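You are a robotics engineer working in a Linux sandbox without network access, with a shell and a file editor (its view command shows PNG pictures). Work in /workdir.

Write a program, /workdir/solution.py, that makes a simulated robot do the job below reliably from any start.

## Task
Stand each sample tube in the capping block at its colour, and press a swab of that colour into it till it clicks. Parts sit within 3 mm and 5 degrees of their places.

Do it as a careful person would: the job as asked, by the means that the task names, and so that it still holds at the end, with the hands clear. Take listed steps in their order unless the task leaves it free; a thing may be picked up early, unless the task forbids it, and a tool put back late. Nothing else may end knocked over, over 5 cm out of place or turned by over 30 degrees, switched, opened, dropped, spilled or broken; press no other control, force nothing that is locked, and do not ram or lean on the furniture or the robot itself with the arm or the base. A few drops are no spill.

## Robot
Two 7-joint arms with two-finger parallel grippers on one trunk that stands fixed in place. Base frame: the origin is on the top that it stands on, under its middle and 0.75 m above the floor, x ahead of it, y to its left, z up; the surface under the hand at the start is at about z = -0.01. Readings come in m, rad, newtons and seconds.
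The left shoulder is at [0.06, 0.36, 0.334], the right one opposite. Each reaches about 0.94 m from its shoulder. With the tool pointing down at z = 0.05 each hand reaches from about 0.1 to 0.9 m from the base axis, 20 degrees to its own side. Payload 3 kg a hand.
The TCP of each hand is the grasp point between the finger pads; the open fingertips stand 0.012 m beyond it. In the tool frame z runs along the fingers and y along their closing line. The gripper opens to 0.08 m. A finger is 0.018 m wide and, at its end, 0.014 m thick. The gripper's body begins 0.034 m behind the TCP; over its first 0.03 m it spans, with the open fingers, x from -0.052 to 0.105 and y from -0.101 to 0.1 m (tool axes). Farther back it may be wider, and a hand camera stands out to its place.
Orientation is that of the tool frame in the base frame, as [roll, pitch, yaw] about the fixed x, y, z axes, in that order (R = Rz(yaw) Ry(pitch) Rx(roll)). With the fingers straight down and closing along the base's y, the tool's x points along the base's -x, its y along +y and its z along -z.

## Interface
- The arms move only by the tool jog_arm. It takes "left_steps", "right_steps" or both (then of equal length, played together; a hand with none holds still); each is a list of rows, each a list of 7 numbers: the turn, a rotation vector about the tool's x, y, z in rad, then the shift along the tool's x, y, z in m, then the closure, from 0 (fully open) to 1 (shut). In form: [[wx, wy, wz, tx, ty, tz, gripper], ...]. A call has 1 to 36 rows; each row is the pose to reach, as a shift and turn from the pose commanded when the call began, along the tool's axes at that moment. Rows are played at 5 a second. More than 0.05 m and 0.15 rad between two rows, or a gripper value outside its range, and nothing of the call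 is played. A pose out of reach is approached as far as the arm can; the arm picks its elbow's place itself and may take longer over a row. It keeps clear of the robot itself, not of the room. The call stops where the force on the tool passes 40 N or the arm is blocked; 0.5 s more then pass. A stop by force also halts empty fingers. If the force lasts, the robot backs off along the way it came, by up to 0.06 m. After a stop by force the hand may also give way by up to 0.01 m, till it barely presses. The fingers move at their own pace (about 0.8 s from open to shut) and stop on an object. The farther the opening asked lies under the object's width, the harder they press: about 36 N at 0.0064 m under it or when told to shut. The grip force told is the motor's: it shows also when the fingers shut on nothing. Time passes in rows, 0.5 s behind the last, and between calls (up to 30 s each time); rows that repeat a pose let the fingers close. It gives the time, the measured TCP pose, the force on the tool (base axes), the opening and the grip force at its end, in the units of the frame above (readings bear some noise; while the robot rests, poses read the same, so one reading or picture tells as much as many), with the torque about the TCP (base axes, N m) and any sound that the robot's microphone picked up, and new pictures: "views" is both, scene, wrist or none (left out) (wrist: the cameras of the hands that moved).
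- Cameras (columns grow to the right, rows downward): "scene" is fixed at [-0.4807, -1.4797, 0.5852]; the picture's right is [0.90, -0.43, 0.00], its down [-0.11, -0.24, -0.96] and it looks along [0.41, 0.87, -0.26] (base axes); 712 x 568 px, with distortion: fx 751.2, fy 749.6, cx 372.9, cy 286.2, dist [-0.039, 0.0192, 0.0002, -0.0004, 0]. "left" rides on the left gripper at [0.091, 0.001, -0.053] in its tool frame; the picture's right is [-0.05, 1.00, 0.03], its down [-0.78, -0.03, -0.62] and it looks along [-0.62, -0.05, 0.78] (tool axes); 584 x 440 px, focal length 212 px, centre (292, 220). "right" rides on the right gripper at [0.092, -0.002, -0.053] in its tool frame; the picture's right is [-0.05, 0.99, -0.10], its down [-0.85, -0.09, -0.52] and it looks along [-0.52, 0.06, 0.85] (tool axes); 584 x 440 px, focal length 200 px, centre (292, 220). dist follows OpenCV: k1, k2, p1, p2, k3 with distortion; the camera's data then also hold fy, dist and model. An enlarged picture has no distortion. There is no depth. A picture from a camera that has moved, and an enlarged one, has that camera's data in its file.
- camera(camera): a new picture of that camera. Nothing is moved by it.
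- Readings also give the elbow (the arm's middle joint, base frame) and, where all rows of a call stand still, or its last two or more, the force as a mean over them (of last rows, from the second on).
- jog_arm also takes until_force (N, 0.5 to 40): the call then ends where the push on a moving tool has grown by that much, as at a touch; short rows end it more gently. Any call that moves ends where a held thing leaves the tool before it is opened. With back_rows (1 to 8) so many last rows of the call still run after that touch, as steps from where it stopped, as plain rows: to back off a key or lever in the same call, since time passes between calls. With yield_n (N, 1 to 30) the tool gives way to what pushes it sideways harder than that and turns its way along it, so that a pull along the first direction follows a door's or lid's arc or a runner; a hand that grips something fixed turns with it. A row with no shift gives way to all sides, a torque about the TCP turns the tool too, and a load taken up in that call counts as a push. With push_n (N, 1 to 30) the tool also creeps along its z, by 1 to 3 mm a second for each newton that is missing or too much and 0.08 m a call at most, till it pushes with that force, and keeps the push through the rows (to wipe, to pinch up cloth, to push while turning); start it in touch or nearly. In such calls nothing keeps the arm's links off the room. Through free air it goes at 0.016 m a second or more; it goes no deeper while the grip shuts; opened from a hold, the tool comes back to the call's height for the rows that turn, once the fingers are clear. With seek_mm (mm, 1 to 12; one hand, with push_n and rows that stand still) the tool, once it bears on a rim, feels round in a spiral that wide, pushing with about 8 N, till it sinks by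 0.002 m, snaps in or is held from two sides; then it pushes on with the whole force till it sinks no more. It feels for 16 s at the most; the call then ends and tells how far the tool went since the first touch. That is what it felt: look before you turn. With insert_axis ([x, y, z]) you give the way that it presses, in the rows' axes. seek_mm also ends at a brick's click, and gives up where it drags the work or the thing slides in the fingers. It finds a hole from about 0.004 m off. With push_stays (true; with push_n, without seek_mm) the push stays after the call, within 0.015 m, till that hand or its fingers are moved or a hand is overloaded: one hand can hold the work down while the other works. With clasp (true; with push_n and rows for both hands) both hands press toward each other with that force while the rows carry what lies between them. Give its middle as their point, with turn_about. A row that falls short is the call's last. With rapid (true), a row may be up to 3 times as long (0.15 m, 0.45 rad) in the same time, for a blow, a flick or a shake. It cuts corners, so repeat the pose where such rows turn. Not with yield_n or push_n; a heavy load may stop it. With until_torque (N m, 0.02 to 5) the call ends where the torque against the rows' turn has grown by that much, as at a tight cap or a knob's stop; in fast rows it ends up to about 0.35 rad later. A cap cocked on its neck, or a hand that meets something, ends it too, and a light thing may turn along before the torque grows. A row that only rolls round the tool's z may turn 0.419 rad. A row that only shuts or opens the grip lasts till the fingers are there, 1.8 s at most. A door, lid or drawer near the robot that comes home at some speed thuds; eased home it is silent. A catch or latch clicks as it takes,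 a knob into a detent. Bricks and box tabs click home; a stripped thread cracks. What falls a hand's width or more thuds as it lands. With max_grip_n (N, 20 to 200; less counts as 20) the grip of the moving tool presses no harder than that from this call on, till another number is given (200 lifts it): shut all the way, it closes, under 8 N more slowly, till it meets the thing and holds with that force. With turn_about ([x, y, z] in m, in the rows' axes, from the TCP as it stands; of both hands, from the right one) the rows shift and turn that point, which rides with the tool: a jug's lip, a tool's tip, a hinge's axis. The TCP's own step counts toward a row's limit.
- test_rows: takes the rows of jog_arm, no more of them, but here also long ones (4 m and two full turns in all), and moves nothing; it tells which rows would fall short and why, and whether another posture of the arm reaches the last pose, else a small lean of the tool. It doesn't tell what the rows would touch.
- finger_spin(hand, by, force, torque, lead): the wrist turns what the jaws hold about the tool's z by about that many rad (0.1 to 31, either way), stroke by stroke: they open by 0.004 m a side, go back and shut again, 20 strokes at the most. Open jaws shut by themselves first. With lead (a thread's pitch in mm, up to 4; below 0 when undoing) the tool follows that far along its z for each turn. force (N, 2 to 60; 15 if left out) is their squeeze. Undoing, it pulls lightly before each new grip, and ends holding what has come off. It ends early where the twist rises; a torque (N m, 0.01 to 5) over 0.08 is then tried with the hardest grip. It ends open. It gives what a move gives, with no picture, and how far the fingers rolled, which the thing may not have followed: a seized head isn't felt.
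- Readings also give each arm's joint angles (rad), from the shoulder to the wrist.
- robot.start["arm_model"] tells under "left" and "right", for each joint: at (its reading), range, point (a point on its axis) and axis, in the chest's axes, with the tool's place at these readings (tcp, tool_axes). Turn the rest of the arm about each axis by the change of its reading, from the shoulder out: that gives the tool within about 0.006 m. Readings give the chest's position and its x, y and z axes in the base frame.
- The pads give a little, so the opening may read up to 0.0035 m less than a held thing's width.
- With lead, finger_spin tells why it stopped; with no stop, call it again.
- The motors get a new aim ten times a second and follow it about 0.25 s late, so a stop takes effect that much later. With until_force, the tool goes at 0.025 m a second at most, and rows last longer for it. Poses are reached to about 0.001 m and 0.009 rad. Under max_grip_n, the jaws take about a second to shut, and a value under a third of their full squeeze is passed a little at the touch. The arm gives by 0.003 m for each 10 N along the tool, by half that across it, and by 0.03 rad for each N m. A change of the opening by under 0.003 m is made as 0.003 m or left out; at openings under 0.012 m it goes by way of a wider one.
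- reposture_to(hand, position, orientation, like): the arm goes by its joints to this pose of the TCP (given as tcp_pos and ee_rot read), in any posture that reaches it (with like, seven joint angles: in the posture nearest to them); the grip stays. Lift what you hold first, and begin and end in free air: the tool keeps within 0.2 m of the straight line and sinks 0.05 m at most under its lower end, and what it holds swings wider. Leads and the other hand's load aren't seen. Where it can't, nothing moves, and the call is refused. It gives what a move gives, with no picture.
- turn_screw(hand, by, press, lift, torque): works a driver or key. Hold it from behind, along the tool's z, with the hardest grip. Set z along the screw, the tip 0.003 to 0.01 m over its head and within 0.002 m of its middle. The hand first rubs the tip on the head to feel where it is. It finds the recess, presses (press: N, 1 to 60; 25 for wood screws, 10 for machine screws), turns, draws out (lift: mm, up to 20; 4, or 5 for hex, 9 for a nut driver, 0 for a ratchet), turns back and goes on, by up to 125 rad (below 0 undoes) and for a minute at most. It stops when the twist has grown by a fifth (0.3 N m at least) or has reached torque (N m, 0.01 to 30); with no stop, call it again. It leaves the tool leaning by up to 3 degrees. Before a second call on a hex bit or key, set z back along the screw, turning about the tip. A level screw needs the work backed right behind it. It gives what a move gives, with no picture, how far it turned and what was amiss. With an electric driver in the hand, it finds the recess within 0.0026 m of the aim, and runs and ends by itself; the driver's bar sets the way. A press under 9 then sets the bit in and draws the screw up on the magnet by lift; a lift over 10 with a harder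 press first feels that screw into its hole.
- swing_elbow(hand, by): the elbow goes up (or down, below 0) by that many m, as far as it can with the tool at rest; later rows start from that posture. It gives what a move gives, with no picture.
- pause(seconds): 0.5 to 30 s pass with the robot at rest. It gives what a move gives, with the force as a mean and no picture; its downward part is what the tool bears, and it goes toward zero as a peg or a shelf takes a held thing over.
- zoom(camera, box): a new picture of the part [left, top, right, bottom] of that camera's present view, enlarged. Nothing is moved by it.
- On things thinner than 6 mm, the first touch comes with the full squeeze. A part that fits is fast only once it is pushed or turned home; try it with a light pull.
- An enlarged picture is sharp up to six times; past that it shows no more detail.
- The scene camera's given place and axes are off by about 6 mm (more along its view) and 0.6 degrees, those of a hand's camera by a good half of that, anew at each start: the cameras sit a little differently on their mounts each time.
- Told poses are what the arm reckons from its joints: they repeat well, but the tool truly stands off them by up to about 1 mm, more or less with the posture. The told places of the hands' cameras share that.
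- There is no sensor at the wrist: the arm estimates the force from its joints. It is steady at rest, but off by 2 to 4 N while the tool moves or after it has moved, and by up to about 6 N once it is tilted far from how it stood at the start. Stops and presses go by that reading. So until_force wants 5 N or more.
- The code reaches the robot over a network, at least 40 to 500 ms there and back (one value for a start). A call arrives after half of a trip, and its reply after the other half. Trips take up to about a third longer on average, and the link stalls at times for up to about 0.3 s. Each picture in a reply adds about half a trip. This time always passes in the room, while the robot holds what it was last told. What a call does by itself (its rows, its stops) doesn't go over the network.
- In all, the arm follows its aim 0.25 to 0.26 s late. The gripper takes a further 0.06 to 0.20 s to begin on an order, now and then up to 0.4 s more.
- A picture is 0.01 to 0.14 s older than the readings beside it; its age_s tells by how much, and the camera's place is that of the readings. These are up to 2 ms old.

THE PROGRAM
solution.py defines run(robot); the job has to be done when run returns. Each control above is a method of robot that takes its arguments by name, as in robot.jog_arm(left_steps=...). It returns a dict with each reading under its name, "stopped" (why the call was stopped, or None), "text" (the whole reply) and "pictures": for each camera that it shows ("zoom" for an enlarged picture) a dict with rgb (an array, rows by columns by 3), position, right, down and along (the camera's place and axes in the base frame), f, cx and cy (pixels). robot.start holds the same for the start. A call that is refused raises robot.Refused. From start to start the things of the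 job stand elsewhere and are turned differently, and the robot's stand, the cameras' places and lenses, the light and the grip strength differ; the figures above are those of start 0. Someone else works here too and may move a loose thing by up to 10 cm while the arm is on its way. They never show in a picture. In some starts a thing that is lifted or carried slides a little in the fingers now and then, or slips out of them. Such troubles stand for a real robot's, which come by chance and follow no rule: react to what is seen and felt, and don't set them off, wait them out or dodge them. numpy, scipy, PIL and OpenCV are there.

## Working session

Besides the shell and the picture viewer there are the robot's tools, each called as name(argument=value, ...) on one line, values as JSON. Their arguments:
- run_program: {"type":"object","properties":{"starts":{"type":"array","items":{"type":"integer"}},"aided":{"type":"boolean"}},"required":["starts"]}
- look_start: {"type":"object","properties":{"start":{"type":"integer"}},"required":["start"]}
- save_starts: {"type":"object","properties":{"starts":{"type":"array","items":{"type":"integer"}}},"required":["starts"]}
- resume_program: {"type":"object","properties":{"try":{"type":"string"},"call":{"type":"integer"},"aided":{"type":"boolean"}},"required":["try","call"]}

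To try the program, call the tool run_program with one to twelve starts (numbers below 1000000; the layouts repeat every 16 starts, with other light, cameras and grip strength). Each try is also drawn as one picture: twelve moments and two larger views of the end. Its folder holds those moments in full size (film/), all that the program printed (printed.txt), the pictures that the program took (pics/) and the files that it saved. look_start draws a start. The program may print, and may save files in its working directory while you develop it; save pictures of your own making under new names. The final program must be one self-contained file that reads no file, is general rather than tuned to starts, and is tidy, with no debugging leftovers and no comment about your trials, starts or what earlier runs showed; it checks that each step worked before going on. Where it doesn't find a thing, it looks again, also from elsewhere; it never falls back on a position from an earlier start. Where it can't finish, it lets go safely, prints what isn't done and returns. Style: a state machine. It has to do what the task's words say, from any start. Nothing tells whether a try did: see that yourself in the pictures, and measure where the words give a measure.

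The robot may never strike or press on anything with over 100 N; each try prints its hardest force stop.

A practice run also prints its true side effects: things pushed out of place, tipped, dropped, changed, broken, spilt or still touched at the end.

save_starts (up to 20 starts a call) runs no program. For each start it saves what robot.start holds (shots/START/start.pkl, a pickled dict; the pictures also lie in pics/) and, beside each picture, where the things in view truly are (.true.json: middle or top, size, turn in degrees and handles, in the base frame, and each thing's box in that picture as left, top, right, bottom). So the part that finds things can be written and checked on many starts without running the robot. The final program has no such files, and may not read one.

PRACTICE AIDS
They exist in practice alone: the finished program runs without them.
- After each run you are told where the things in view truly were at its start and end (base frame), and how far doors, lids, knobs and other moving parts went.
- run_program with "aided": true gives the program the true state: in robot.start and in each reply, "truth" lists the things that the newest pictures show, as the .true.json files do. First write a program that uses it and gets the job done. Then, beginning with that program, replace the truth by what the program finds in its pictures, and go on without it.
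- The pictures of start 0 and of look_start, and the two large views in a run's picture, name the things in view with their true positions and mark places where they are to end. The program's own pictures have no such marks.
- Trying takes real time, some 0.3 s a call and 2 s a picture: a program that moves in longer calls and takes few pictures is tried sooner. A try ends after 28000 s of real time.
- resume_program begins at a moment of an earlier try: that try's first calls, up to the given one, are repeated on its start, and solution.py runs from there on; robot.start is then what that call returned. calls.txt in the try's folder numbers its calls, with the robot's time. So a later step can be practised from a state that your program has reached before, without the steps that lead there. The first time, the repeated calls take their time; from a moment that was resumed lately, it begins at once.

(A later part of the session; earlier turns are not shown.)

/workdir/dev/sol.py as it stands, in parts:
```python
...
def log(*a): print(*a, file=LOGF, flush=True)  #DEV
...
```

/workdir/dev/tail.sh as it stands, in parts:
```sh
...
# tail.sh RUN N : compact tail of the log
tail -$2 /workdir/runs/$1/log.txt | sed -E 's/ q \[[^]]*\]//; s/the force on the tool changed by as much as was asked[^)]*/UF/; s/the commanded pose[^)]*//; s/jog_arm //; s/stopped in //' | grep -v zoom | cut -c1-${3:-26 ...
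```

run_program(starts=[33,34,35,36,37,38], aided=true)

```text
start 33: the program ran to its end; ended at 1200 s after 850 calls; force stops 0; side effects: none; picture: runs/018_start33/film.png
truly, at the start (base frame, m): red sample tube middle [0.159, -0.126, 0.051], turned -12.0 degrees; blue sample tube middle [0.135, -0.163, 0.051], turned -88.0 degrees; green sample tube middle [0.092, -0.135, 0.051], turned -153.0 degrees; red sample tube middle [0.111, -0.2, 0.051], turned 88.0 degrees; blue sample tube middle [0.068, -0.172, 0.051], turned -55.0 degrees; green sample tube middle [0.116, -0.098, 0.051], turned 155.0 degrees; red capped swab middle [0.279, 0.404, 0.067], turned 93.0 degrees; blue capped swab middle [0.229, 0.358, 0.067], turned 174.0 degrees; green capped swab middle [0.227, 0.402, 0.067], turned 103.0 degrees; red capped swab middle [0.283, 0.316, 0.067], turned -93.0 degrees; blue capped swab middle [0.281, 0.36, 0.067], turned 163.0 degrees; green capped swab middle [0.231, 0.314, 0.067], turned 104.0 degrees; leaflet middle [0.555, 0.153, 0.127], turned -85.0 degrees; taped carton of sample tubes middle [0.568, 0.612, 0.075], turned -88.0 degrees; white swab holder middle [0.255, 0.359, 0.046], turned 93.0 degrees
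truly, at the end (base frame, m): red sample tube middle [0.219, 0.232, 0.051], turned -3.0 degrees; blue sample tube middle [0.219, 0.192, 0.051], turned -61.0 degrees; green sample tube middle [0.219, 0.031, 0.051], turned -134.0 degrees; red sample tube middle [0.218, 0.112, 0.051], turned 9.0 degrees; blue sample tube middle [0.219, 0.071, 0.051], turned 15.0 degrees; green sample tube middle [0.219, 0.151, 0.051], turned 146.0 degrees; red capped swab middle [0.218, 0.112, 0.071], turned 13.0 degrees; blue capped swab middle [0.233, 0.32, 0.09], turned 168.0 degrees; green capped swab middle [0.219, 0.031, 0.071], turned 74.0 degrees; red capped swab middle [0.219, 0.232, 0.071], turned -94.0 degrees; blue capped swab middle [0.219, 0.192, 0.071], turned 154.0 degrees; green capped swab middle [0.219, 0.151, 0.071], turned 7.0 degrees
CARRY: test drop
CARRY: test drop
CARRY: test drop
CARRY: test drop
CARRY: test drop
CARRY: test drop
APPROACH: the blue swab is not where it was
APPROACH: the blue swab is not where it was
APPROACH: the blue swab is not where it was
Not done: blue swab in hole 5

start 34: the program ran to its end; ended at 1293 s after 724 calls; force stops 0; side effects: none; picture: runs/018_start34/film.png
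truly, at the start (base frame, m): red sample tube middle [0.435, 0.464, 0.046], turned 80.0 degrees; blue sample tube middle [0.397, 0.499, 0.046], turned 175.0 degrees; green sample tube middle [0.374, 0.4, 0.046], turned 171.0 degrees; red sample tube middle [0.404, 0.432, 0.046], turned -74.0 degrees; blue sample tube middle [0.367, 0.467, 0.046], turned 0.0 degrees; green sample tube middle [0.336, 0.436, 0.046], turned -31.0 degrees; red capped swab middle [0.181, 0.066, 0.062], turned 156.0 degrees; blue capped swab middle [0.146, -0.03, 0.062], turned 53.0 degrees; green capped swab middle [0.113, 0.01, 0.062], turned 48.0 degrees; red capped swab middle [0.18, -0.002, 0.062], turned 43.0 degrees; blue capped swab middle [0.147, 0.038, 0.062], turned -141.0 degrees; green capped swab middle [0.214, 0.026, 0.062], turned 84.0 degrees; leaflet middle [0.557, 0.075, 0.123], turned -135.0 degrees; white tube holder middle [0.385, 0.45, 0.004], turned -133.0 degrees
truly, at the end (base frame, m): red sample tube middle [0.378, 0.277, 0.046], turned -123.0 degrees; blue sample tube middle [0.35, 0.25, 0.046], turned 124.0 degrees; green sample tube middle [0.32, 0.222, 0.046], turned 179.0 degrees; red sample tube middle [0.291, 0.195, 0.046], turned -155.0 degrees; blue sample tube middle [0.262, 0.166, 0.046], turned 55.0 degrees; green sample tube middle [0.233, 0.138, 0.046], turned -100.0 degrees; red capped swab middle [0.378, 0.277, 0.067], turned 168.0 degrees; blue capped swab middle [0.262, 0.166, 0.067], turned 44.0 degrees; green capped swab middle [0.32, 0.222, 0.067], turned 46.0 degrees; red capped swab middle [0.291, 0.195, 0.067], turned 42.0 degrees; blue capped swab middle [0.35, 0.25, 0.067], turned -133.0 degrees; green capped swab middle [0.233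, 0.138, 0.067], turned 91.0 degrees
CARRY: test drop
CARRY: test drop
CARRY: test drop
CHECK: the blue tube is not in its place
CARRY: test drop
CARRY: test drop
CARRY: test drop
Done: all tubes stand at their colours, and all swabs have clicked.

start 35: the program ran to its end; ended at 1110 s after 744 calls; force stops 0; side effects: none; picture: runs/018_start35/film.png
truly, at the start (base frame, m): red sample tube middle [0.319, -0.288, 0.055], turned 48.0 degrees; blue sample tube middle [0.267, -0.285, 0.055], turned 24.0 degrees; green sample tube middle [0.27, -0.241, 0.055], turned 118.0 degrees; red sample tube middle [0.322, -0.244, 0.055], turned 7.0 degrees; blue sample tube middle [0.272, -0.197, 0.055], turned -136.0 degrees; green sample tube middle [0.324, -0.2, 0.055], turned 105.0 degrees; red capped swab middle [0.279, 0.259, 0.071], turned 14.0 degrees; blue capped swab middle [0.232, 0.185, 0.071], turned 167.0 degrees; green capped swab middle [0.235, 0.287, 0.071], turned 112.0 degrees; red capped swab middle [0.255, 0.222, 0.071], turned -48.0 degrees; blue capped swab middle [0.211, 0.25, 0.071], turned -167.0 degrees; green capped swab middle [0.188, 0.213, 0.071], turned 57.0 degrees; leaflet middle [0.568, -0.102, 0.132], turned -88.0 degrees; white tube holder middle [0.296, -0.242, 0.013], turned 87.0 degrees; taped carton of sample tubes middle [0.507, 0.448, 0.079], turned -73.0 degrees; white swab holder middle [0.233, 0.236, 0.05], turned 57.0 degrees
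truly, at the end (base frame, m): red sample tube middle [0.158, 0.085, 0.055], turned 47.0 degrees; blue sample tube middle [0.16, 0.044, 0.055], turned 24.0 degrees; green sample tube middle [0.165, -0.117, 0.055], turned 107.0 degrees; red sample tube middle [0.162, -0.035, 0.055], turned -15.0 degrees; blue sample tube middle [0.163, -0.076, 0.055], turned -136.0 degrees; green sample tube middle [0.16, 0.005, 0.055], turned 115.0 degrees; red capped swab middle [0.061, 0.232, 0.008], turned -105.0 degrees; blue capped swab middle [0.16, 0.044, 0.076], turned 167.0 degrees; green capped swab middle [0.16, 0.005, 0.076], turned 93.0 degrees; red capped swab middle [0.158, 0.085, 0.076], turned -26.0 degrees; blue capped swab middle [0.163, -0.076, 0.076], turned -131.0 degrees; green capped swab middle [0.165, -0.117, 0.076], turned 48.0 degrees
CARRY: test drop
CARRY: test drop
CARRY: test drop
CARRY: test drop
CARRY: test drop
CARRY: test drop
Not done: red swab in hole 4

start 36: the program ran to its end; ended at 1118 s after 664 calls; force stops 0; side effects: none; picture: runs/018_start36/film.png
truly, at the start (base frame, m): red sample tube middle [0.175, -0.254, 0.048], turned -177.0 degrees; blue sample tube middle [0.225, -0.266, 0.048], turned -86.0 degrees; green sample tube middle [0.185, -0.212, 0.048], turned 139.0 degrees; red sample tube middle [0.194, -0.169, 0.048], turned -14.0 degrees; blue sample tube middle [0.235, -0.223, 0.048], turned -13.0 degrees; green sample tube middle [0.245, -0.18, 0.048], turned -121.0 degrees; red capped swab middle [0.295, 0.205, 0.064], turned 145.0 degrees; blue capped swab middle [0.27, 0.241, 0.064], turned 27.0 degrees; green capped swab middle [0.363, 0.198, 0.064], turned 89.0 degrees; red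 capped swab middle [0.338, 0.234, 0.064], turned -72.0 degrees; blue capped swab middle [0.313, 0.271, 0.064], turned 73.0 degrees; green capped swab middle [0.32, 0.169, 0.064], turned -49.0 degrees; leaflet middle [0.541, -0.091, 0.125], turned -96.0 degrees; taped carton of sample tubes middle [0.599, 0.477, 0.072], turned -91.0 degrees; white swab holder middle [0.316, 0.22, 0.043], turned 125.0 degrees; white tube holder middle [0.21, -0.217, 0.006], turned 77.0 degrees
truly, at the end (base frame, m): red sample tube middle [0.172, 0.033, 0.048], turned -165.0 degrees; blue sample tube middle [0.169, -0.007, 0.048], turned -86.0 degrees; green sample tube middle [0.177, 0.074, 0.048], turned 150.0 degrees; red sample tube middle [0.188, 0.153, 0.048], turned -46.0 degrees; blue sample tube middle [0.182, 0.114, 0.048], turned 39.0 degrees; green sample tube middle [0.164, -0.046, 0.048], turned -121.0 degrees; red capped swab middle [0.188, 0.153, 0.068], turned 166.0 degrees; blue capped swab middle [0.182, 0.114, 0.068], turned 26.0 degrees; green capped swab middle [0.177, 0.074, 0.068], turned 108.0 degrees; red capped swab middle [0.172, 0.033, 0.068], turned -124.0 degrees; blue capped swab middle [0.158, 0.404, 0.001], turned -19.0 degrees; green capped swab middle [0.164, -0.046, 0.068], turned -89.0 degrees
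CARRY: test drop
CARRY: test drop
CARRY: test drop
CARRY: test drop
CARRY: test drop
CARRY: test drop
Not done: blue swab in hole 5

start 37: the program ran to its end; ended at 1616 s after 1095 calls; force stops 0; side effects: none; picture: runs/018_start37/film.png
truly, at the start (base frame, m): red sample tube middle [0.54, 0.294, 0.051], turned 81.0 degrees; blue sample tube middle [0.532, 0.346, 0.051], turned 161.0 degrees; green sample tube middle [0.496, 0.288, 0.051], turned -44.0 degrees; red sample tube middle [0.488, 0.339, 0.051], turned -173.0 degrees; blue sample tube middle [0.453, 0.281, 0.051], turned 123.0 degrees; green sample tube middle [0.445, 0.332, 0.051], turned 95.0 degrees; red capped swab middle [0.204, 0.011, 0.067], turned -146.0 degrees; blue capped swab middle [0.269, -0.008, 0.067], turned 152.0 degrees; green capped swab middle [0.233, -0.033, 0.067], turned 48.0 degrees; red capped swab middle [0.277, 0.06, 0.067], turned 0.0 degrees; blue capped swab middle [0.241, 0.035, 0.067], turned 80.0 degrees; green capped swab middle [0.306, 0.016, 0.067], turned 35.0 degrees; leaflet middle [0.57, -0.003, 0.128], turned -140.0 degrees; white tube holder middle [0.492, 0.313, 0.009], turned -171.0 degrees; taped carton of sample tubes middle [0.859, 0.291, 0.075], turned -132.0 degrees; white swab holder middle [0.255, 0.014, 0.046], turned -146.0 degrees
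truly, at the end (base frame, m): red sample tube middle [0.287, 0.206, 0.051], turned 130.0 degrees; blue sample tube middle [0.342, 0.265, 0.051], turned 131.0 degrees; green sample tube middle [0.232, 0.147, 0.051], turned -24.0 degrees; red sample tube middle [0.37, 0.294, 0.051], turned 178.0 degrees; blue sample tube middle [0.26, 0.177, 0.051], turned 135.0 degrees; green sample tube middle [0.315, 0.236, 0.051], turned 105.0 degrees; red capped swab middle [0.37, 0.294, 0.071], turned -144.0 degrees; blue capped swab middle [0.26, 0.177, 0.071], turned 162.0 degrees; green capped swab middle [0.232, 0.147, 0.071], turned -22.0 degrees; red capped swab middle [0.275, 0.088, 0.004], turned 84.0 degrees; blue capped swab middle [0.342, 0.265, 0.071], turned 81.0 degrees; green capped swab middle [0.315, 0.236, 0.071], turned 44.0 degrees
CARRY: test drop
CARRY: test drop
CARRY: test drop
CARRY: test drop
THREAD_SWAB: the red swab has turned in the fingers
THREAD_SWAB: the red swab has turned in the fingers
THREAD_SWAB: the red swab has turned in the fingers
SET_DOWN: the red swab has turned in the fingers
SET_DOWN: the red swab is not to be seen in the fingers
SET_DOWN: the red swab did not come down on its seat
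CARRY: test drop
CARRY: test drop
APPROACH: the red swab is not where it was
THREAD_SWAB: the red swab is not to be seen in the fingers
THREAD_SWAB: the red swab is not to be seen in the fingers
THREAD_SWAB: the red swab is not to be seen in the fingers
SET_DOWN: the red swab is not to be seen in the fingers
SET_DOWN: the red swab is not to be seen in the fingers
SET_DOWN: the red swab is not to be seen in the fingers
PRESS_CAP: the green swab did not click
Not done: red swab in hole 4

start 38: the program ran to its end; ended at 1135 s after 657 calls; force stops 0; side effects: none; picture: runs/018_start38/film.png
truly, at the start (base frame, m): red sample tube middle [0.319, -0.22, 0.055], turned 11.0 degrees; blue sample tube middle [0.268, -0.228, 0.055], turned -11.0 degrees; green sample tube middle [0.326, -0.264, 0.055], turned 61.0 degrees; red sample tube middle [0.275, -0.272, 0.055], turned -69.0 degrees; blue sample tube middle [0.333, -0.307, 0.055], turned -164.0 degrees; green sample tube middle [0.281, -0.315, 0.055], turned -137.0 degrees; red capped swab middle [0.144, 0.241, 0.071], turned 36.0 degrees; blue capped swab middle [0.223, 0.176, 0.071], turned -139.0 degrees; green capped swab middle [0.174, 0.158, 0.071], turned -104.0 degrees; red capped swab middle [0.208, 0.217, 0.071], turned 21.0 degrees; blue capped swab middle [0.193, 0.259, 0.071], turned -19.0 degrees; green capped swab middle [0.159, 0.2, 0.071], turned 54.0 degrees; leaflet middle [0.567, -0.067, 0.132], turned -81.0 degrees; taped carton of sample tubes middle [0.55, 0.441, 0.079], turned -94.0 degrees; white tube holder middle [0.3, -0.268, 0.013], turned -81.0 degrees
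truly, at the end (base frame, m): red sample tube middle [0.191, 0.057, 0.055], turned 12.0 degrees; blue sample tube middle [0.194, 0.017, 0.055], turned -12.0 degrees; green sample tube middle [0.194, -0.024, 0.055], turned 60.0 degrees; red sample tube middle [0.196, -0.064, 0.055], turned -70.0 degrees; blue sample tube middle [0.196, -0.104, 0.055], turned -163.0 degrees; green sample tube middle [0.199, -0.144, 0.055], turned -138.0 degrees; red capped swab middle [0.196, -0.064, 0.075], turned 119.0 degrees; blue capped swab middle [0.194, 0.017, 0.075], turned -143.0 degrees; green capped swab middle [0.199, -0.144, 0.075], turned -117.0 degrees; red capped swab middle [0.191, 0.057, 0.075], turned 14.0 degrees; blue capped swab middle [0.196, -0.104, 0.075], turned 32.0 degrees; green capped swab middle [0.194, -0.024, 0.075], turned 44.0 degrees
CARRY: test drop
CARRY: test drop
CARRY: test drop
CARRY: stopped in row 7 (right hand): the held thing left the tool; the commanded pose is now the measured one
CARRY: test drop
CARRY: test drop
CARRY: test drop
Done: all tubes stand at their colours, and all swabs have clicked.
```

```bash
cd /workdir && cp -r src /tmp/src_018; for s in 33 34 37; do echo == $s; grep -nE "^(SETBACK|loose.*tilt ([4-9]|[1-9][0-9]+)\.|loose.*/([4-9]|[1-9][0-9]+)$|approach.*tilt ([4-9]|[1-9][0-9]+)\.)" runs/018_start$s/log.txt | cut -c1-140; done
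```

```text
== 33
131:SETBACK CARRY test drop
298:SETBACK CARRY test drop
507:SETBACK CARRY test drop
641:SETBACK CARRY test drop
809:SETBACK CARRY test drop
868:loose green swab [0.3884 0.2518 0.0034] [-0.4255 -0.905  -0.003 ] ERR [-0.2 -0.4 -0.4] tilt 90.2/90
879:approach green swab [-0.0002 -0.0004  0.0002] ERR [-0.3 -0.8  1.4] tilt 91.8/90
988:SETBACK CARRY test drop
1031:loose blue swab [0.2314 0.2875 0.1211] [0.0001 0.     1.    ] ERR [ -1.6 -32.5 -23.9] tilt 0.0/59
1042:SETBACK APPROACH the blue swab is not where it was
1087:loose blue swab [0.2313 0.2872 0.1215] [-0. -0.  1.] ERR [ -1.7 -32.8 -23.5] tilt 0.0/59
1098:SETBACK APPROACH the blue swab is not where it was
1143:loose blue swab [0.2313 0.2872 0.1215] [0.0001 0.     1.    ] ERR [ -1.7 -32.8 -23.5] tilt 0.0/59
1155:SETBACK APPROACH the blue swab is not where it was
1200:loose blue swab [0.2313 0.2875 0.1211] [ 0.0001 -0.      1.    ] ERR [ -1.7 -32.5 -23.9] tilt 0.0/59
1286:loose blue swab [0.2314 0.2865 0.1221] [ 0.0001 -0.      1.    ] ERR [ -1.6 -33.5 -22.9] tilt 0.0/59
== 34
120:SETBACK CARRY test drop
180:loose red tube [0.5234 0.3963 0.0009] [0.8572 0.5149 0.008 ] ERR [-0.5  0.5  1.5] tilt 89.5/90
190:approach red tube [ 0.0002 -0.0002 -0.0003] ERR [-0.3  0.3  1.1] tilt 89.4/90
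268:SETBACK CARRY test drop
375:SETBACK CARRY test drop
499:loose blue tube [ 0.1856  0.2139 -0.    ] [-0.0512 -0.9987  0.004 ] ERR [0.2 0.9 0.8] tilt 89.8/90
510:approach blue tube [-0.0005 -0.0014 -0.    ] ERR [-0.3 -0.5  1.1] tilt 90.2/90
530:SETBACK CHECK the blue tube is not in its place
650:loose blue tube [ 0.33    0.0941 -0.0003] [-0.1775 -0.9841 -0.0113] ERR [-0.1  1.3  1.2] tilt 90.6/90
662:approach blue tube [ 0.0002 -0.0001  0.0003] ERR [0.1 1.2 1.3] tilt 90.4/90
742:SETBACK CARRY test drop
904:SETBACK CARRY test drop
1059:SETBACK CARRY test drop
== 37
137:SETBACK CARRY test drop
287:SETBACK CARRY test drop
432:SETBACK CARRY test drop
664:SETBACK CARRY test drop
798:loose red swab [0.2716 0.2875 0.0013] [-0.6117  0.306  -0.7295] ERR [ 0.2 -0.3  1.5] tilt 136.8/136
808:approach red swab [-0.0005  0.0003  0.0003] ERR [-1.8  0.   3. ] tilt 138.8/136
843:approach red swab [ 0.0001 -0.0015  0.0004] ERR [ 0.6 -1.   1.9] tilt 90.6/90
857:SETBACK THREAD_SWAB the red swab has turned in the fingers
866:SETBACK THREAD_SWAB the red swab has turned in the fingers
876:SETBACK THREAD_SWAB the red swab has turned in the fingers
887:SETBACK SET_DOWN the red swab has turned in the fingers
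903:SETBACK SET_DOWN the red swab is not to be seen in the fingers
932:SETBACK SET_DOWN the red swab did not come down on its seat
1096:SETBACK CARRY test drop
1254:SETBACK CARRY test drop
1306:loose red swab [0.3104 0.0726 0.1214] [ 0.0003 -0.0002  1.    ] ERR [ 41.4   9.6 -24.6] tilt 0.0/61
1313:SETBACK APPROACH the red swab is not where it was
1363:loose red swab [0.3105 0.0724 0.1214] [ 0.0003 -0.      1.    ] ERR [ 41.4   9.4 -24.6] tilt 0.0/61
1384:SETBACK THREAD_SWAB the red swab is not to be seen in the fingers
1392:SETBACK THREAD_SWAB the red swab is not to be seen in the fingers
1400:SETBACK THREAD_SWAB the red swab is not to be seen in the fingers
1408:SETBACK SET_DOWN the red swab is not to be seen in the fingers
1416:SETBACK SET_DOWN the red swab is not to be seen in the fingers
1424:SETBACK SET_DOWN the red swab is not to be seen in the fingers
1482:loose red swab [0.3292 0.0824 0.0079] [ 0.9794 -0.0735  0.188 ] ERR [ 0.3 -1.6 -6.5] tilt 79.2/90
1483:loose green swab [ 0.2181 -0.0593  0.1215] [ 0.6386 -0.4737  0.6065] ERR [-0.  -0.3  0.1] tilt 52.7/52
1491:approach green swab [ 0.0006 -0.0003  0.0004] ERR [-0.2 -0.1  1.7] tilt 54.2/52
1557:SETBACK PRESS_CAP the green swab did not click
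1614:loose red swab [0.3302 0.0816 0.0049] [ 0.9935 -0.1129  0.0153] ERR [ 0.5 -0.1  0. ] tilt 89.1/90
1615:loose green swab [0.2023 0.1481 0.1096] [-0.9996 -0.0268  0.0114] ERR [ 0.3 -0.5  2. ] tilt 89.3/86
1629:approach green swab [ 0.0006 -0.0003  0.0003] ERR [ 0.8 -0.3  2.8] tilt 89.9/86
1736:loose red swab [0.3293 0.0826 0.0066] [ 0.9882 -0.0595  0.1411] ERR [-0.  -2.2 -5.1] tilt 81.9/90
```

```bash
cd /workdir && f(){ sed -n "$1p" runs/018_start37/log.txt | sed -E 's/ q \[[^]]*\]//; s/the force on the tool changed by as much as was asked[^)]*/UF/; s/jog_arm //; s/stopped in //; s/zoom .*/zoom/' | grep -v ^STATE| cut -c1-190; echo ...; }; f 840,866; f 1364,1384; f 1488,1557
```

```text
  # 524 right 821.8 [0.2562, -0.2217, 0.0497] F [0.2, 0.5, 2.3] w 0.0297 0.1 {} []
  # 525 zoom
  upright 0.72
approach red swab [ 0.0001 -0.0015  0.0004] ERR [ 0.6 -1.   1.9] tilt 90.6/90
  # 526 right 824.4 [0.2572, -0.2221, 0.0136] F [1.0, 0.9, 2.3] w 0.0297 0.1 {'until_force': 7.0} []
  # 527 right 825.8 [0.2572, -0.2221, 0.0137] F [1.0, 0.9, 2.2] w 0.0166 44.0 {} []
  # 528 right 827.9 [0.2569, -0.2216, 0.0418] F [1.1, 1.0, 1.2] w 0.0166 44.2 {} []
  # 529 right 834.2 [0.3708, 0.209, 0.2644] F [-0.3, -1.9, 0.2] w 0.0166 44.1 {} []
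  # 530 right 835.6 [0.3663, 0.2846, 0.2651] F [1.4, -1.5, 0.1] w 0.0166 43.9 {} []
  # 531 zoom
  held share 0.26
  held share 0.61
  stick 0.96 13 0.1061
held [-12.5079   0.3738  -1.8777] [-0.6532 -0.0001 -0.7572] change [ 2.351   0.3738 -0.9329] 11.85 ERR [ 1.7  6.8 -0.8] tilt 11.4/0
SETBACK THREAD_SWAB the red swab has turned in the fingers
  # 533 right 838.4 [0.3686, 0.2856, 0.265] F [0.0, -1.2, -0.3] w 0.0166 44.2 {} []
  # 534 zoom
  held share 0.65
  stick 0.99 8 0.1032
held [-13.9959   0.2947  -0.4752] [-0.7872 -0.0002 -0.6167] change [-1.488  -0.0791  1.4025] 11.14 ERR [-0.9 -1.5 -1.5] tilt 10.9/11
SETBACK THREAD_SWAB the red swab has turned in the fingers
...
option right red swab 3 0.05 [0.4995 1.046  0.1104 2.0956 0.    ] [0.6092 1.189  0.1155 2.1271 0.0003]
  # 847 right 1261.5 [0.3286, 0.087, 0.2604] F [-0.8, 1.2, 2.0] w 0.0299 0.0 {} []
  # 848 right 1264.7 [0.3104, 0.0733, 0.1473] F [0.7, -0.1, 2.8] w 0.0299 0.0 {} []
  # 849 zoom
  upright 0.38
approach red swab [ 0.0021  0.     -0.0002] ERR [ 43.5   9.5 -24.8] tilt 0.0/61
  # 850 right 1266.0 [0.3124, 0.0717, 0.1479] F [0.8, 1.3, 1.8] w 0.0299 0.0 {} []
  # 851 right 1266.9 [0.3129, 0.0729, 0.1475] F [0.5, 0.4, 0.9] w 0.0299 0.0 {} []
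  # 852 right 1269.1 [0.313, 0.0725, 0.1096] F [-0.4, 0.4, 1.7] w 0.0299 0.0 {'until_force': 7.0} []
  # 853 right 1270.5 [0.313, 0.0725, 0.1097] F [-0.4, 0.5, 1.9] w 0.0173 43.4 {} []
  # 854 right 1272.6 [0.3122, 0.0727, 0.1372] F [1.1, 1.1, 0.3] w 0.0173 43.8 {} []
  # 855 right 1275.4 [0.2878, 0.2056, 0.2656] F [0.0, 1.4, 2.0] w 0.017 43.8 {} []
  # 856 zoom
  held share 0.13
  held share 0.39
SETBACK THREAD_SWAB the red swab is not to be seen in the fingers
...
  # 917 right 1368.8 [0.2105, -0.0539, 0.159] F [1.3, -0.3, 2.6] w 0.0299 0.1 {} []
  # 918 zoom
  upright 0.59
approach green swab [ 0.0006 -0.0003  0.0004] ERR [-0.2 -0.1  1.7] tilt 54.2/52
  # 919 right 1371.4 [0.2108, -0.054, 0.1228] F [-0.1, 0.7, 0.4] w 0.0299 0.0 {'until_force': 7.0} []
  # 920 right 1372.6 [0.211, -0.0537, 0.1229] F [-0.3, 0.7, 0.3] w 0.0168 43.9 {} []
  # 921 right 1374.7 [0.211, -0.0536, 0.1505] F [1.3, -0.5, -1.7] w 0.0168 43.6 {} []
  # 922 right 1379.1 [0.2257, 0.1468, 0.2656] F [0.1, -0.4, 0.9] w 0.0168 43.8 {} []
  # 923 zoom
  held share 0.78
  stick 0.88 7 0.164
held [ 1.714   0.7412 12.1726] [ 0.4104 -0.0005 -0.9119] change [-7.1913  0.7412 16.1327] 0.04 ERR [-18.1  -0.7 -19.8] tilt 0.4/22
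  # 924 right 1380.3 [0.2265, 0.1485, 0.2662] F [0.5, -1.6, 1.6] w 0.0168 44.1 {} []
  # 925 right 1385.5 [0.2263, 0.148, 0.1509] F [-0.1, 1.9, 3.0] w 0.0168 43.7 {'until_force': 7.0} []
  # 926 zoom
  held share 0.78
held [ 1.9132  1.0807 11.8809] [ 0.4101 -0.0008 -0.912 ] change [ 0.1992  0.3395 -0.2916] 0.02 ERR [-18.1  -1.1 -20.2] tilt 0.1/22
  upright 0.69
tube [ 0.0012 -0.0006  0.    ] [0.0051 0.0014 1.    ] ERR [ 0.5 -0.3  0.6] tilt 0.3/0
  # 927 right 1388.8 [0.2265, 0.1479, 0.1344] F [-0.6, 0.4, 1.7] w 0.0168 44.0 {'until_force': 10.0} []
plug -2.2 False
  # 928 right 1389.6 [0.2266, 0.1479, 0.1333] F [0.0, 0.1, 1.6] w 0.0168 43.6 {} []
  # 929 right 1390.5 [0.2265, 0.148, 0.1318] F [0.7, 1.0, 1.6] w 0.0168 43.1 {} []
  # 930 right 1391.3 [0.2264, 0.1482, 0.1303] F [0.2, 1.3, 1.4] w 0.0168 44.4 {} []
  # 931 right 1392.1 [0.2262, 0.1482, 0.1288] F [1.0, 1.3, 1.6] w 0.0168 44.0 {} []
  # 932 right 1393.0 [0.2262, 0.1481, 0.1277] F [0.4, 1.2, 2.0] w 0.0168 44.4 {} []
  # 933 right 1393.8 [0.2259, 0.1482, 0.1276] F [1.1, 1.1, 6.0] w 0.0168 43.9 {} []
  # 934 right 1394.7 [0.2266, 0.1485, 0.1275] F [0.3, 1.7, 7.7] w 0.0168 43.8 {} []
  # 935 right 1395.5 [0.2266, 0.1488, 0.1274] F [1.3, 1.7, 12.3] w 0.0168 43.9 {} []
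  # 936 right 1396.3 [0.2263, 0.1484, 0.1274] F [1.5, 1.7, 13.7] w 0.0168 43.9 {} []
  # 937 right 1397.2 [0.2264, 0.1493, 0.1272] F [2.2, 1.9, 17.8] w 0.0168 44.1 {} []
  # 938 right 1398.0 [0.2265, 0.149, 0.1257] F [1.4, 1.7, 16.6] w 0.0168 44.4 {} []
  # 939 right 1398.8 [0.2255, 0.1483, 0.1239] F [-0.8, 2.0, 16.4] w 0.0168 44.0 {} []
  # 940 right 1399.7 [0.2256, 0.1476, 0.1207] F [-0.8, 2.2, 13.3] w 0.0168 44.2 {} []
  # 941 right 1400.5 [0.2251, 0.1476, 0.12] F [-2.7, -0.5, 16.6] w 0.0168 43.9 {} []
  # 942 right 1401.4 [0.2242, 0.148, 0.1192] F [-5.8, -3.4, 19.2] w 0.0168 43.4 {} []
  # 943 right 1402.2 [0.2235, 0.1483, 0.1192] F [-0.5, -0.5, 3.2] w 0.0168 44.4 {} []
pressed -17.4 False
  # 944 right 1403.0 [0.2262, 0.1482, 0.1206] F [-1.3, 0.5, 3.4] w 0.0168 43.7 {} []
  # 945 right 1404.3 [0.2261, 0.1482, 0.1195] F [0.2, -0.2, 1.1] w 0.0299 0.0 {} []
  # 946 right 1405.3 [0.226, 0.148, 0.1563] F [0.4, 1.9, 1.2] w 0.0299 0.1 {} []
  # 948 right 1407.2 [0.2319, 0.1471, 0.1575] F [0.7, 0.8, 0.1] w 0.0299 0.0 {} []
  # 949 right 1408.6 [0.2318, 0.1471, 0.1573] F [0.5, 0.8, 0.0] w 0.0 34.2 {} []
  # 950 right 1412.1 [0.2325, 0.1473, 0.1367] F [0.5, 0.5, 1.3] w 0.0 34.3 {'until_force': 7.0} []
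  # 951 right 1412.9 [0.2327, 0.1473, 0.1358] F [0.6, 1.4, 1.3] w 0.0 34.5 {} []
  # 952 right 1413.7 [0.2326, 0.1471, 0.1338] F [0.4, 2.0, 1.0] w 0.0 33.7 {} []
  # 953 right 1414.6 [0.2327, 0.1472, 0.1324] F [1.0, 1.4, 2.4] w 0.0 33.9 {} []
  # 954 right 1415.4 [0.2326, 0.1474, 0.1311] F [0.6, 1.0, 2.4] w 0.0 34.3 {} []
  # 955 right 1416.3 [0.2328, 0.1476, 0.1302] F [0.5, 0.3, 4.3] w 0.0 34.3 {} []
  # 956 right 1417.1 [0.2326, 0.1473, 0.1301] F [0.9, 0.5, 6.5] w 0.0 34.7 {} []
  # 957 right 1417.9 [0.2329, 0.1479, 0.13] F [0.7, -0.3, 8.6] w 0.0 33.8 {} []
  # 958 right 1418.8 [0.2329, 0.1482, 0.1299] F [0.5, -0.4, 13.0] w 0.0 33.8 {} []
  # 959 right 1419.6 [0.2328, 0.148, 0.1299] F [0.7, -0.4, 15.3] w 0.0 33.6 {} []
  # 960 right 1420.4 [0.2328, 0.1483, 0.1298] F [0.6, -0.8, 19.5] w 0.0 33.9 {} []
  # 961 right 1421.3 [0.2327, 0.1481, 0.1298] F [1.2, -0.8, 21.6] w 0.0 34.3 {} []
  # 962 right 1422.1 [0.2327, 0.1482, 0.1298] F [1.1, -1.3, 25.9] w 0.0 34.1 {} []
  # 963 right 1423.0 [0.2331, 0.1484, 0.1297] F [0.9, -0.7, 28.0] w 0.0 33.7 {} []
  # 964 right 1423.8 [0.233, 0.1484, 0.1297] F [1.6, -1.8, 32.0] w 0.0 33.7 {} []
  # 965 right 1424.6 [0.233, 0.1479, 0.1297] F [1.2, -0.9, 34.0] w 0.0 34.4 {} []
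  # 966 right 1425.5 [0.2331, 0.1479, 0.1301] F [1.5, -0.1, 5.1] w 0.0 34.3 {} []
cap -9.4 False
  # 967 right 1426.3 [0.2318, 0.1474, 0.1573] F [0.1, 1.0, 1.6] w 0.0 34.1 {} []
  # 968 right 1427.7 [0.2319, 0.1474, 0.1571] F [0.0, 1.0, 1.4] w 0.0299 0.0 {} []
SETBACK PRESS_CAP the green swab did not click
...
```

```bash
cd /workdir && python3 dev/replay.py 018_start37 3 '#531' '#534' '#849' '#856' '#923' '#926'
```

```text
(no output)
```

View /workdir/pics/r.png

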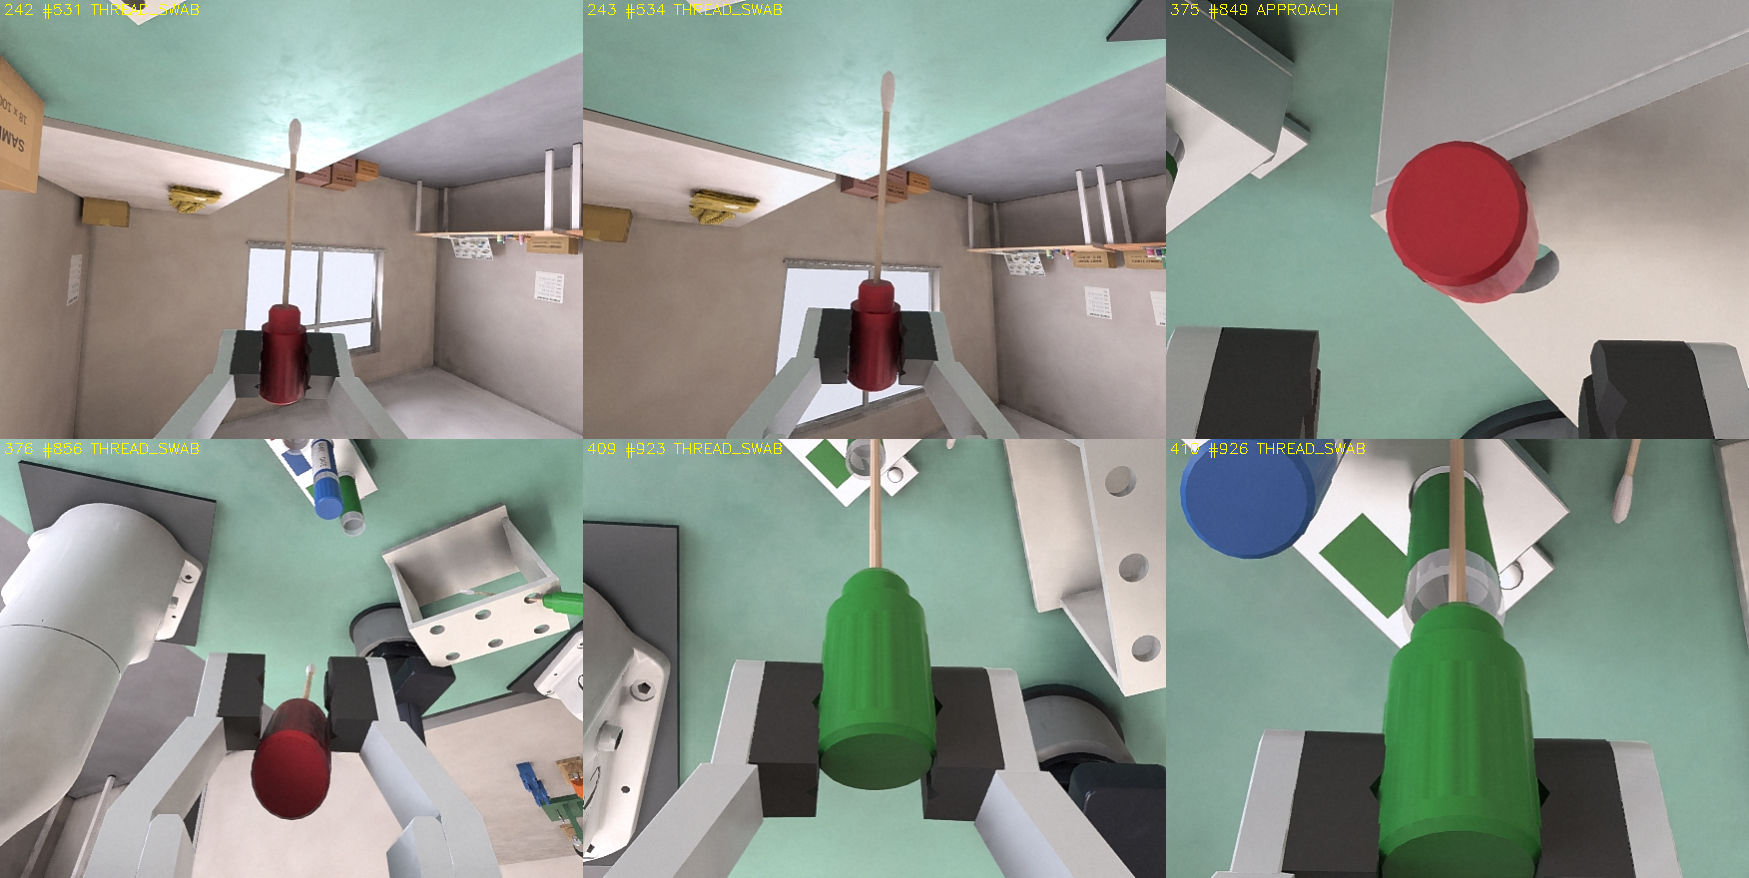

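```bash
cd /workdir && cat > /tmp/t.py <<'E'
import re,glob,numpy as np,collections
D=collections.defaultdict(list)
for d in glob.glob('runs/01[5-8]_*'):
    L=open(d+'/log.txt').read().split('\n'); st=None; kind=None; ns=0
    for i,l in enumerate(L):
        if l.startswith('STATE'): st=l.split()[1]; ns+= st=='SURVEY'
        if l.startswith('option'): kind=l.split()[3]
        if l.startswith('cand') and ns==1: D['cand',l.split()[2]].append(float(l.split()[-1]))
        if l.startswith('  upright'): D[st,kind].append(float(l.split()[-1]))
        if l.startswith('  held share'): D['held',st,kind].append(float(l.split()[-1]))
for k,v in sorted(D.items()): print(k,len(v),np.histogram(v,np.arange(0,1.11,0.1))[0])
E
python3 /tmp/t.py; grep -h "^  stick" runs/01[56]_*/log.txt | wc -l
```

```text
('APPROACH', 'swab') 189 [  0   1   2   3   0   1   6   3   4  53 116]
('APPROACH', 'tube') 263 [  1   0   0   0   1   2   1  52 110  89   7]
('CHECK', 'swab') 157 [  0   0   0   0   0   0   0   0   4  32 121]
('CHECK', 'tube') 234 [  0   0   1   0   0   0   2  21 127  81   2]
('INSPECT', 'swab') 120 [ 0  0  0  0  0  0  2  3 10 44 61]
('THREAD_SWAB', 'swab') 157 [ 0  0  1  0  0  1 15 70 64  5  1]
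('cand', 'swab') 255 [  0  39  28   8   0   0   0   0  20 128  32]
('cand', 'tube') 187 [ 0  2  4  4  4 18 30 45 76  4  0]
('held', 'PRESS_SWAB', 'swab') 1 [0 0 0 0 0 0 1 0 0 0 0]
('held', 'SET_DOWN', 'swab') 17 [1 2 1 3 3 4 3 0 0 0 0]
('held', 'SET_DOWN', 'tube') 72 [ 0  0  0  0  0  0  1  2 56 13  0]
('held', 'STAND_TUBE', 'tube') 498 [  0   0   0   1   1   0   0  79 217 180  20]
('held', 'THREAD_SWAB', 'swab') 325 [  0   3   2   2   1   8  23  30  65 120  71]
97
```

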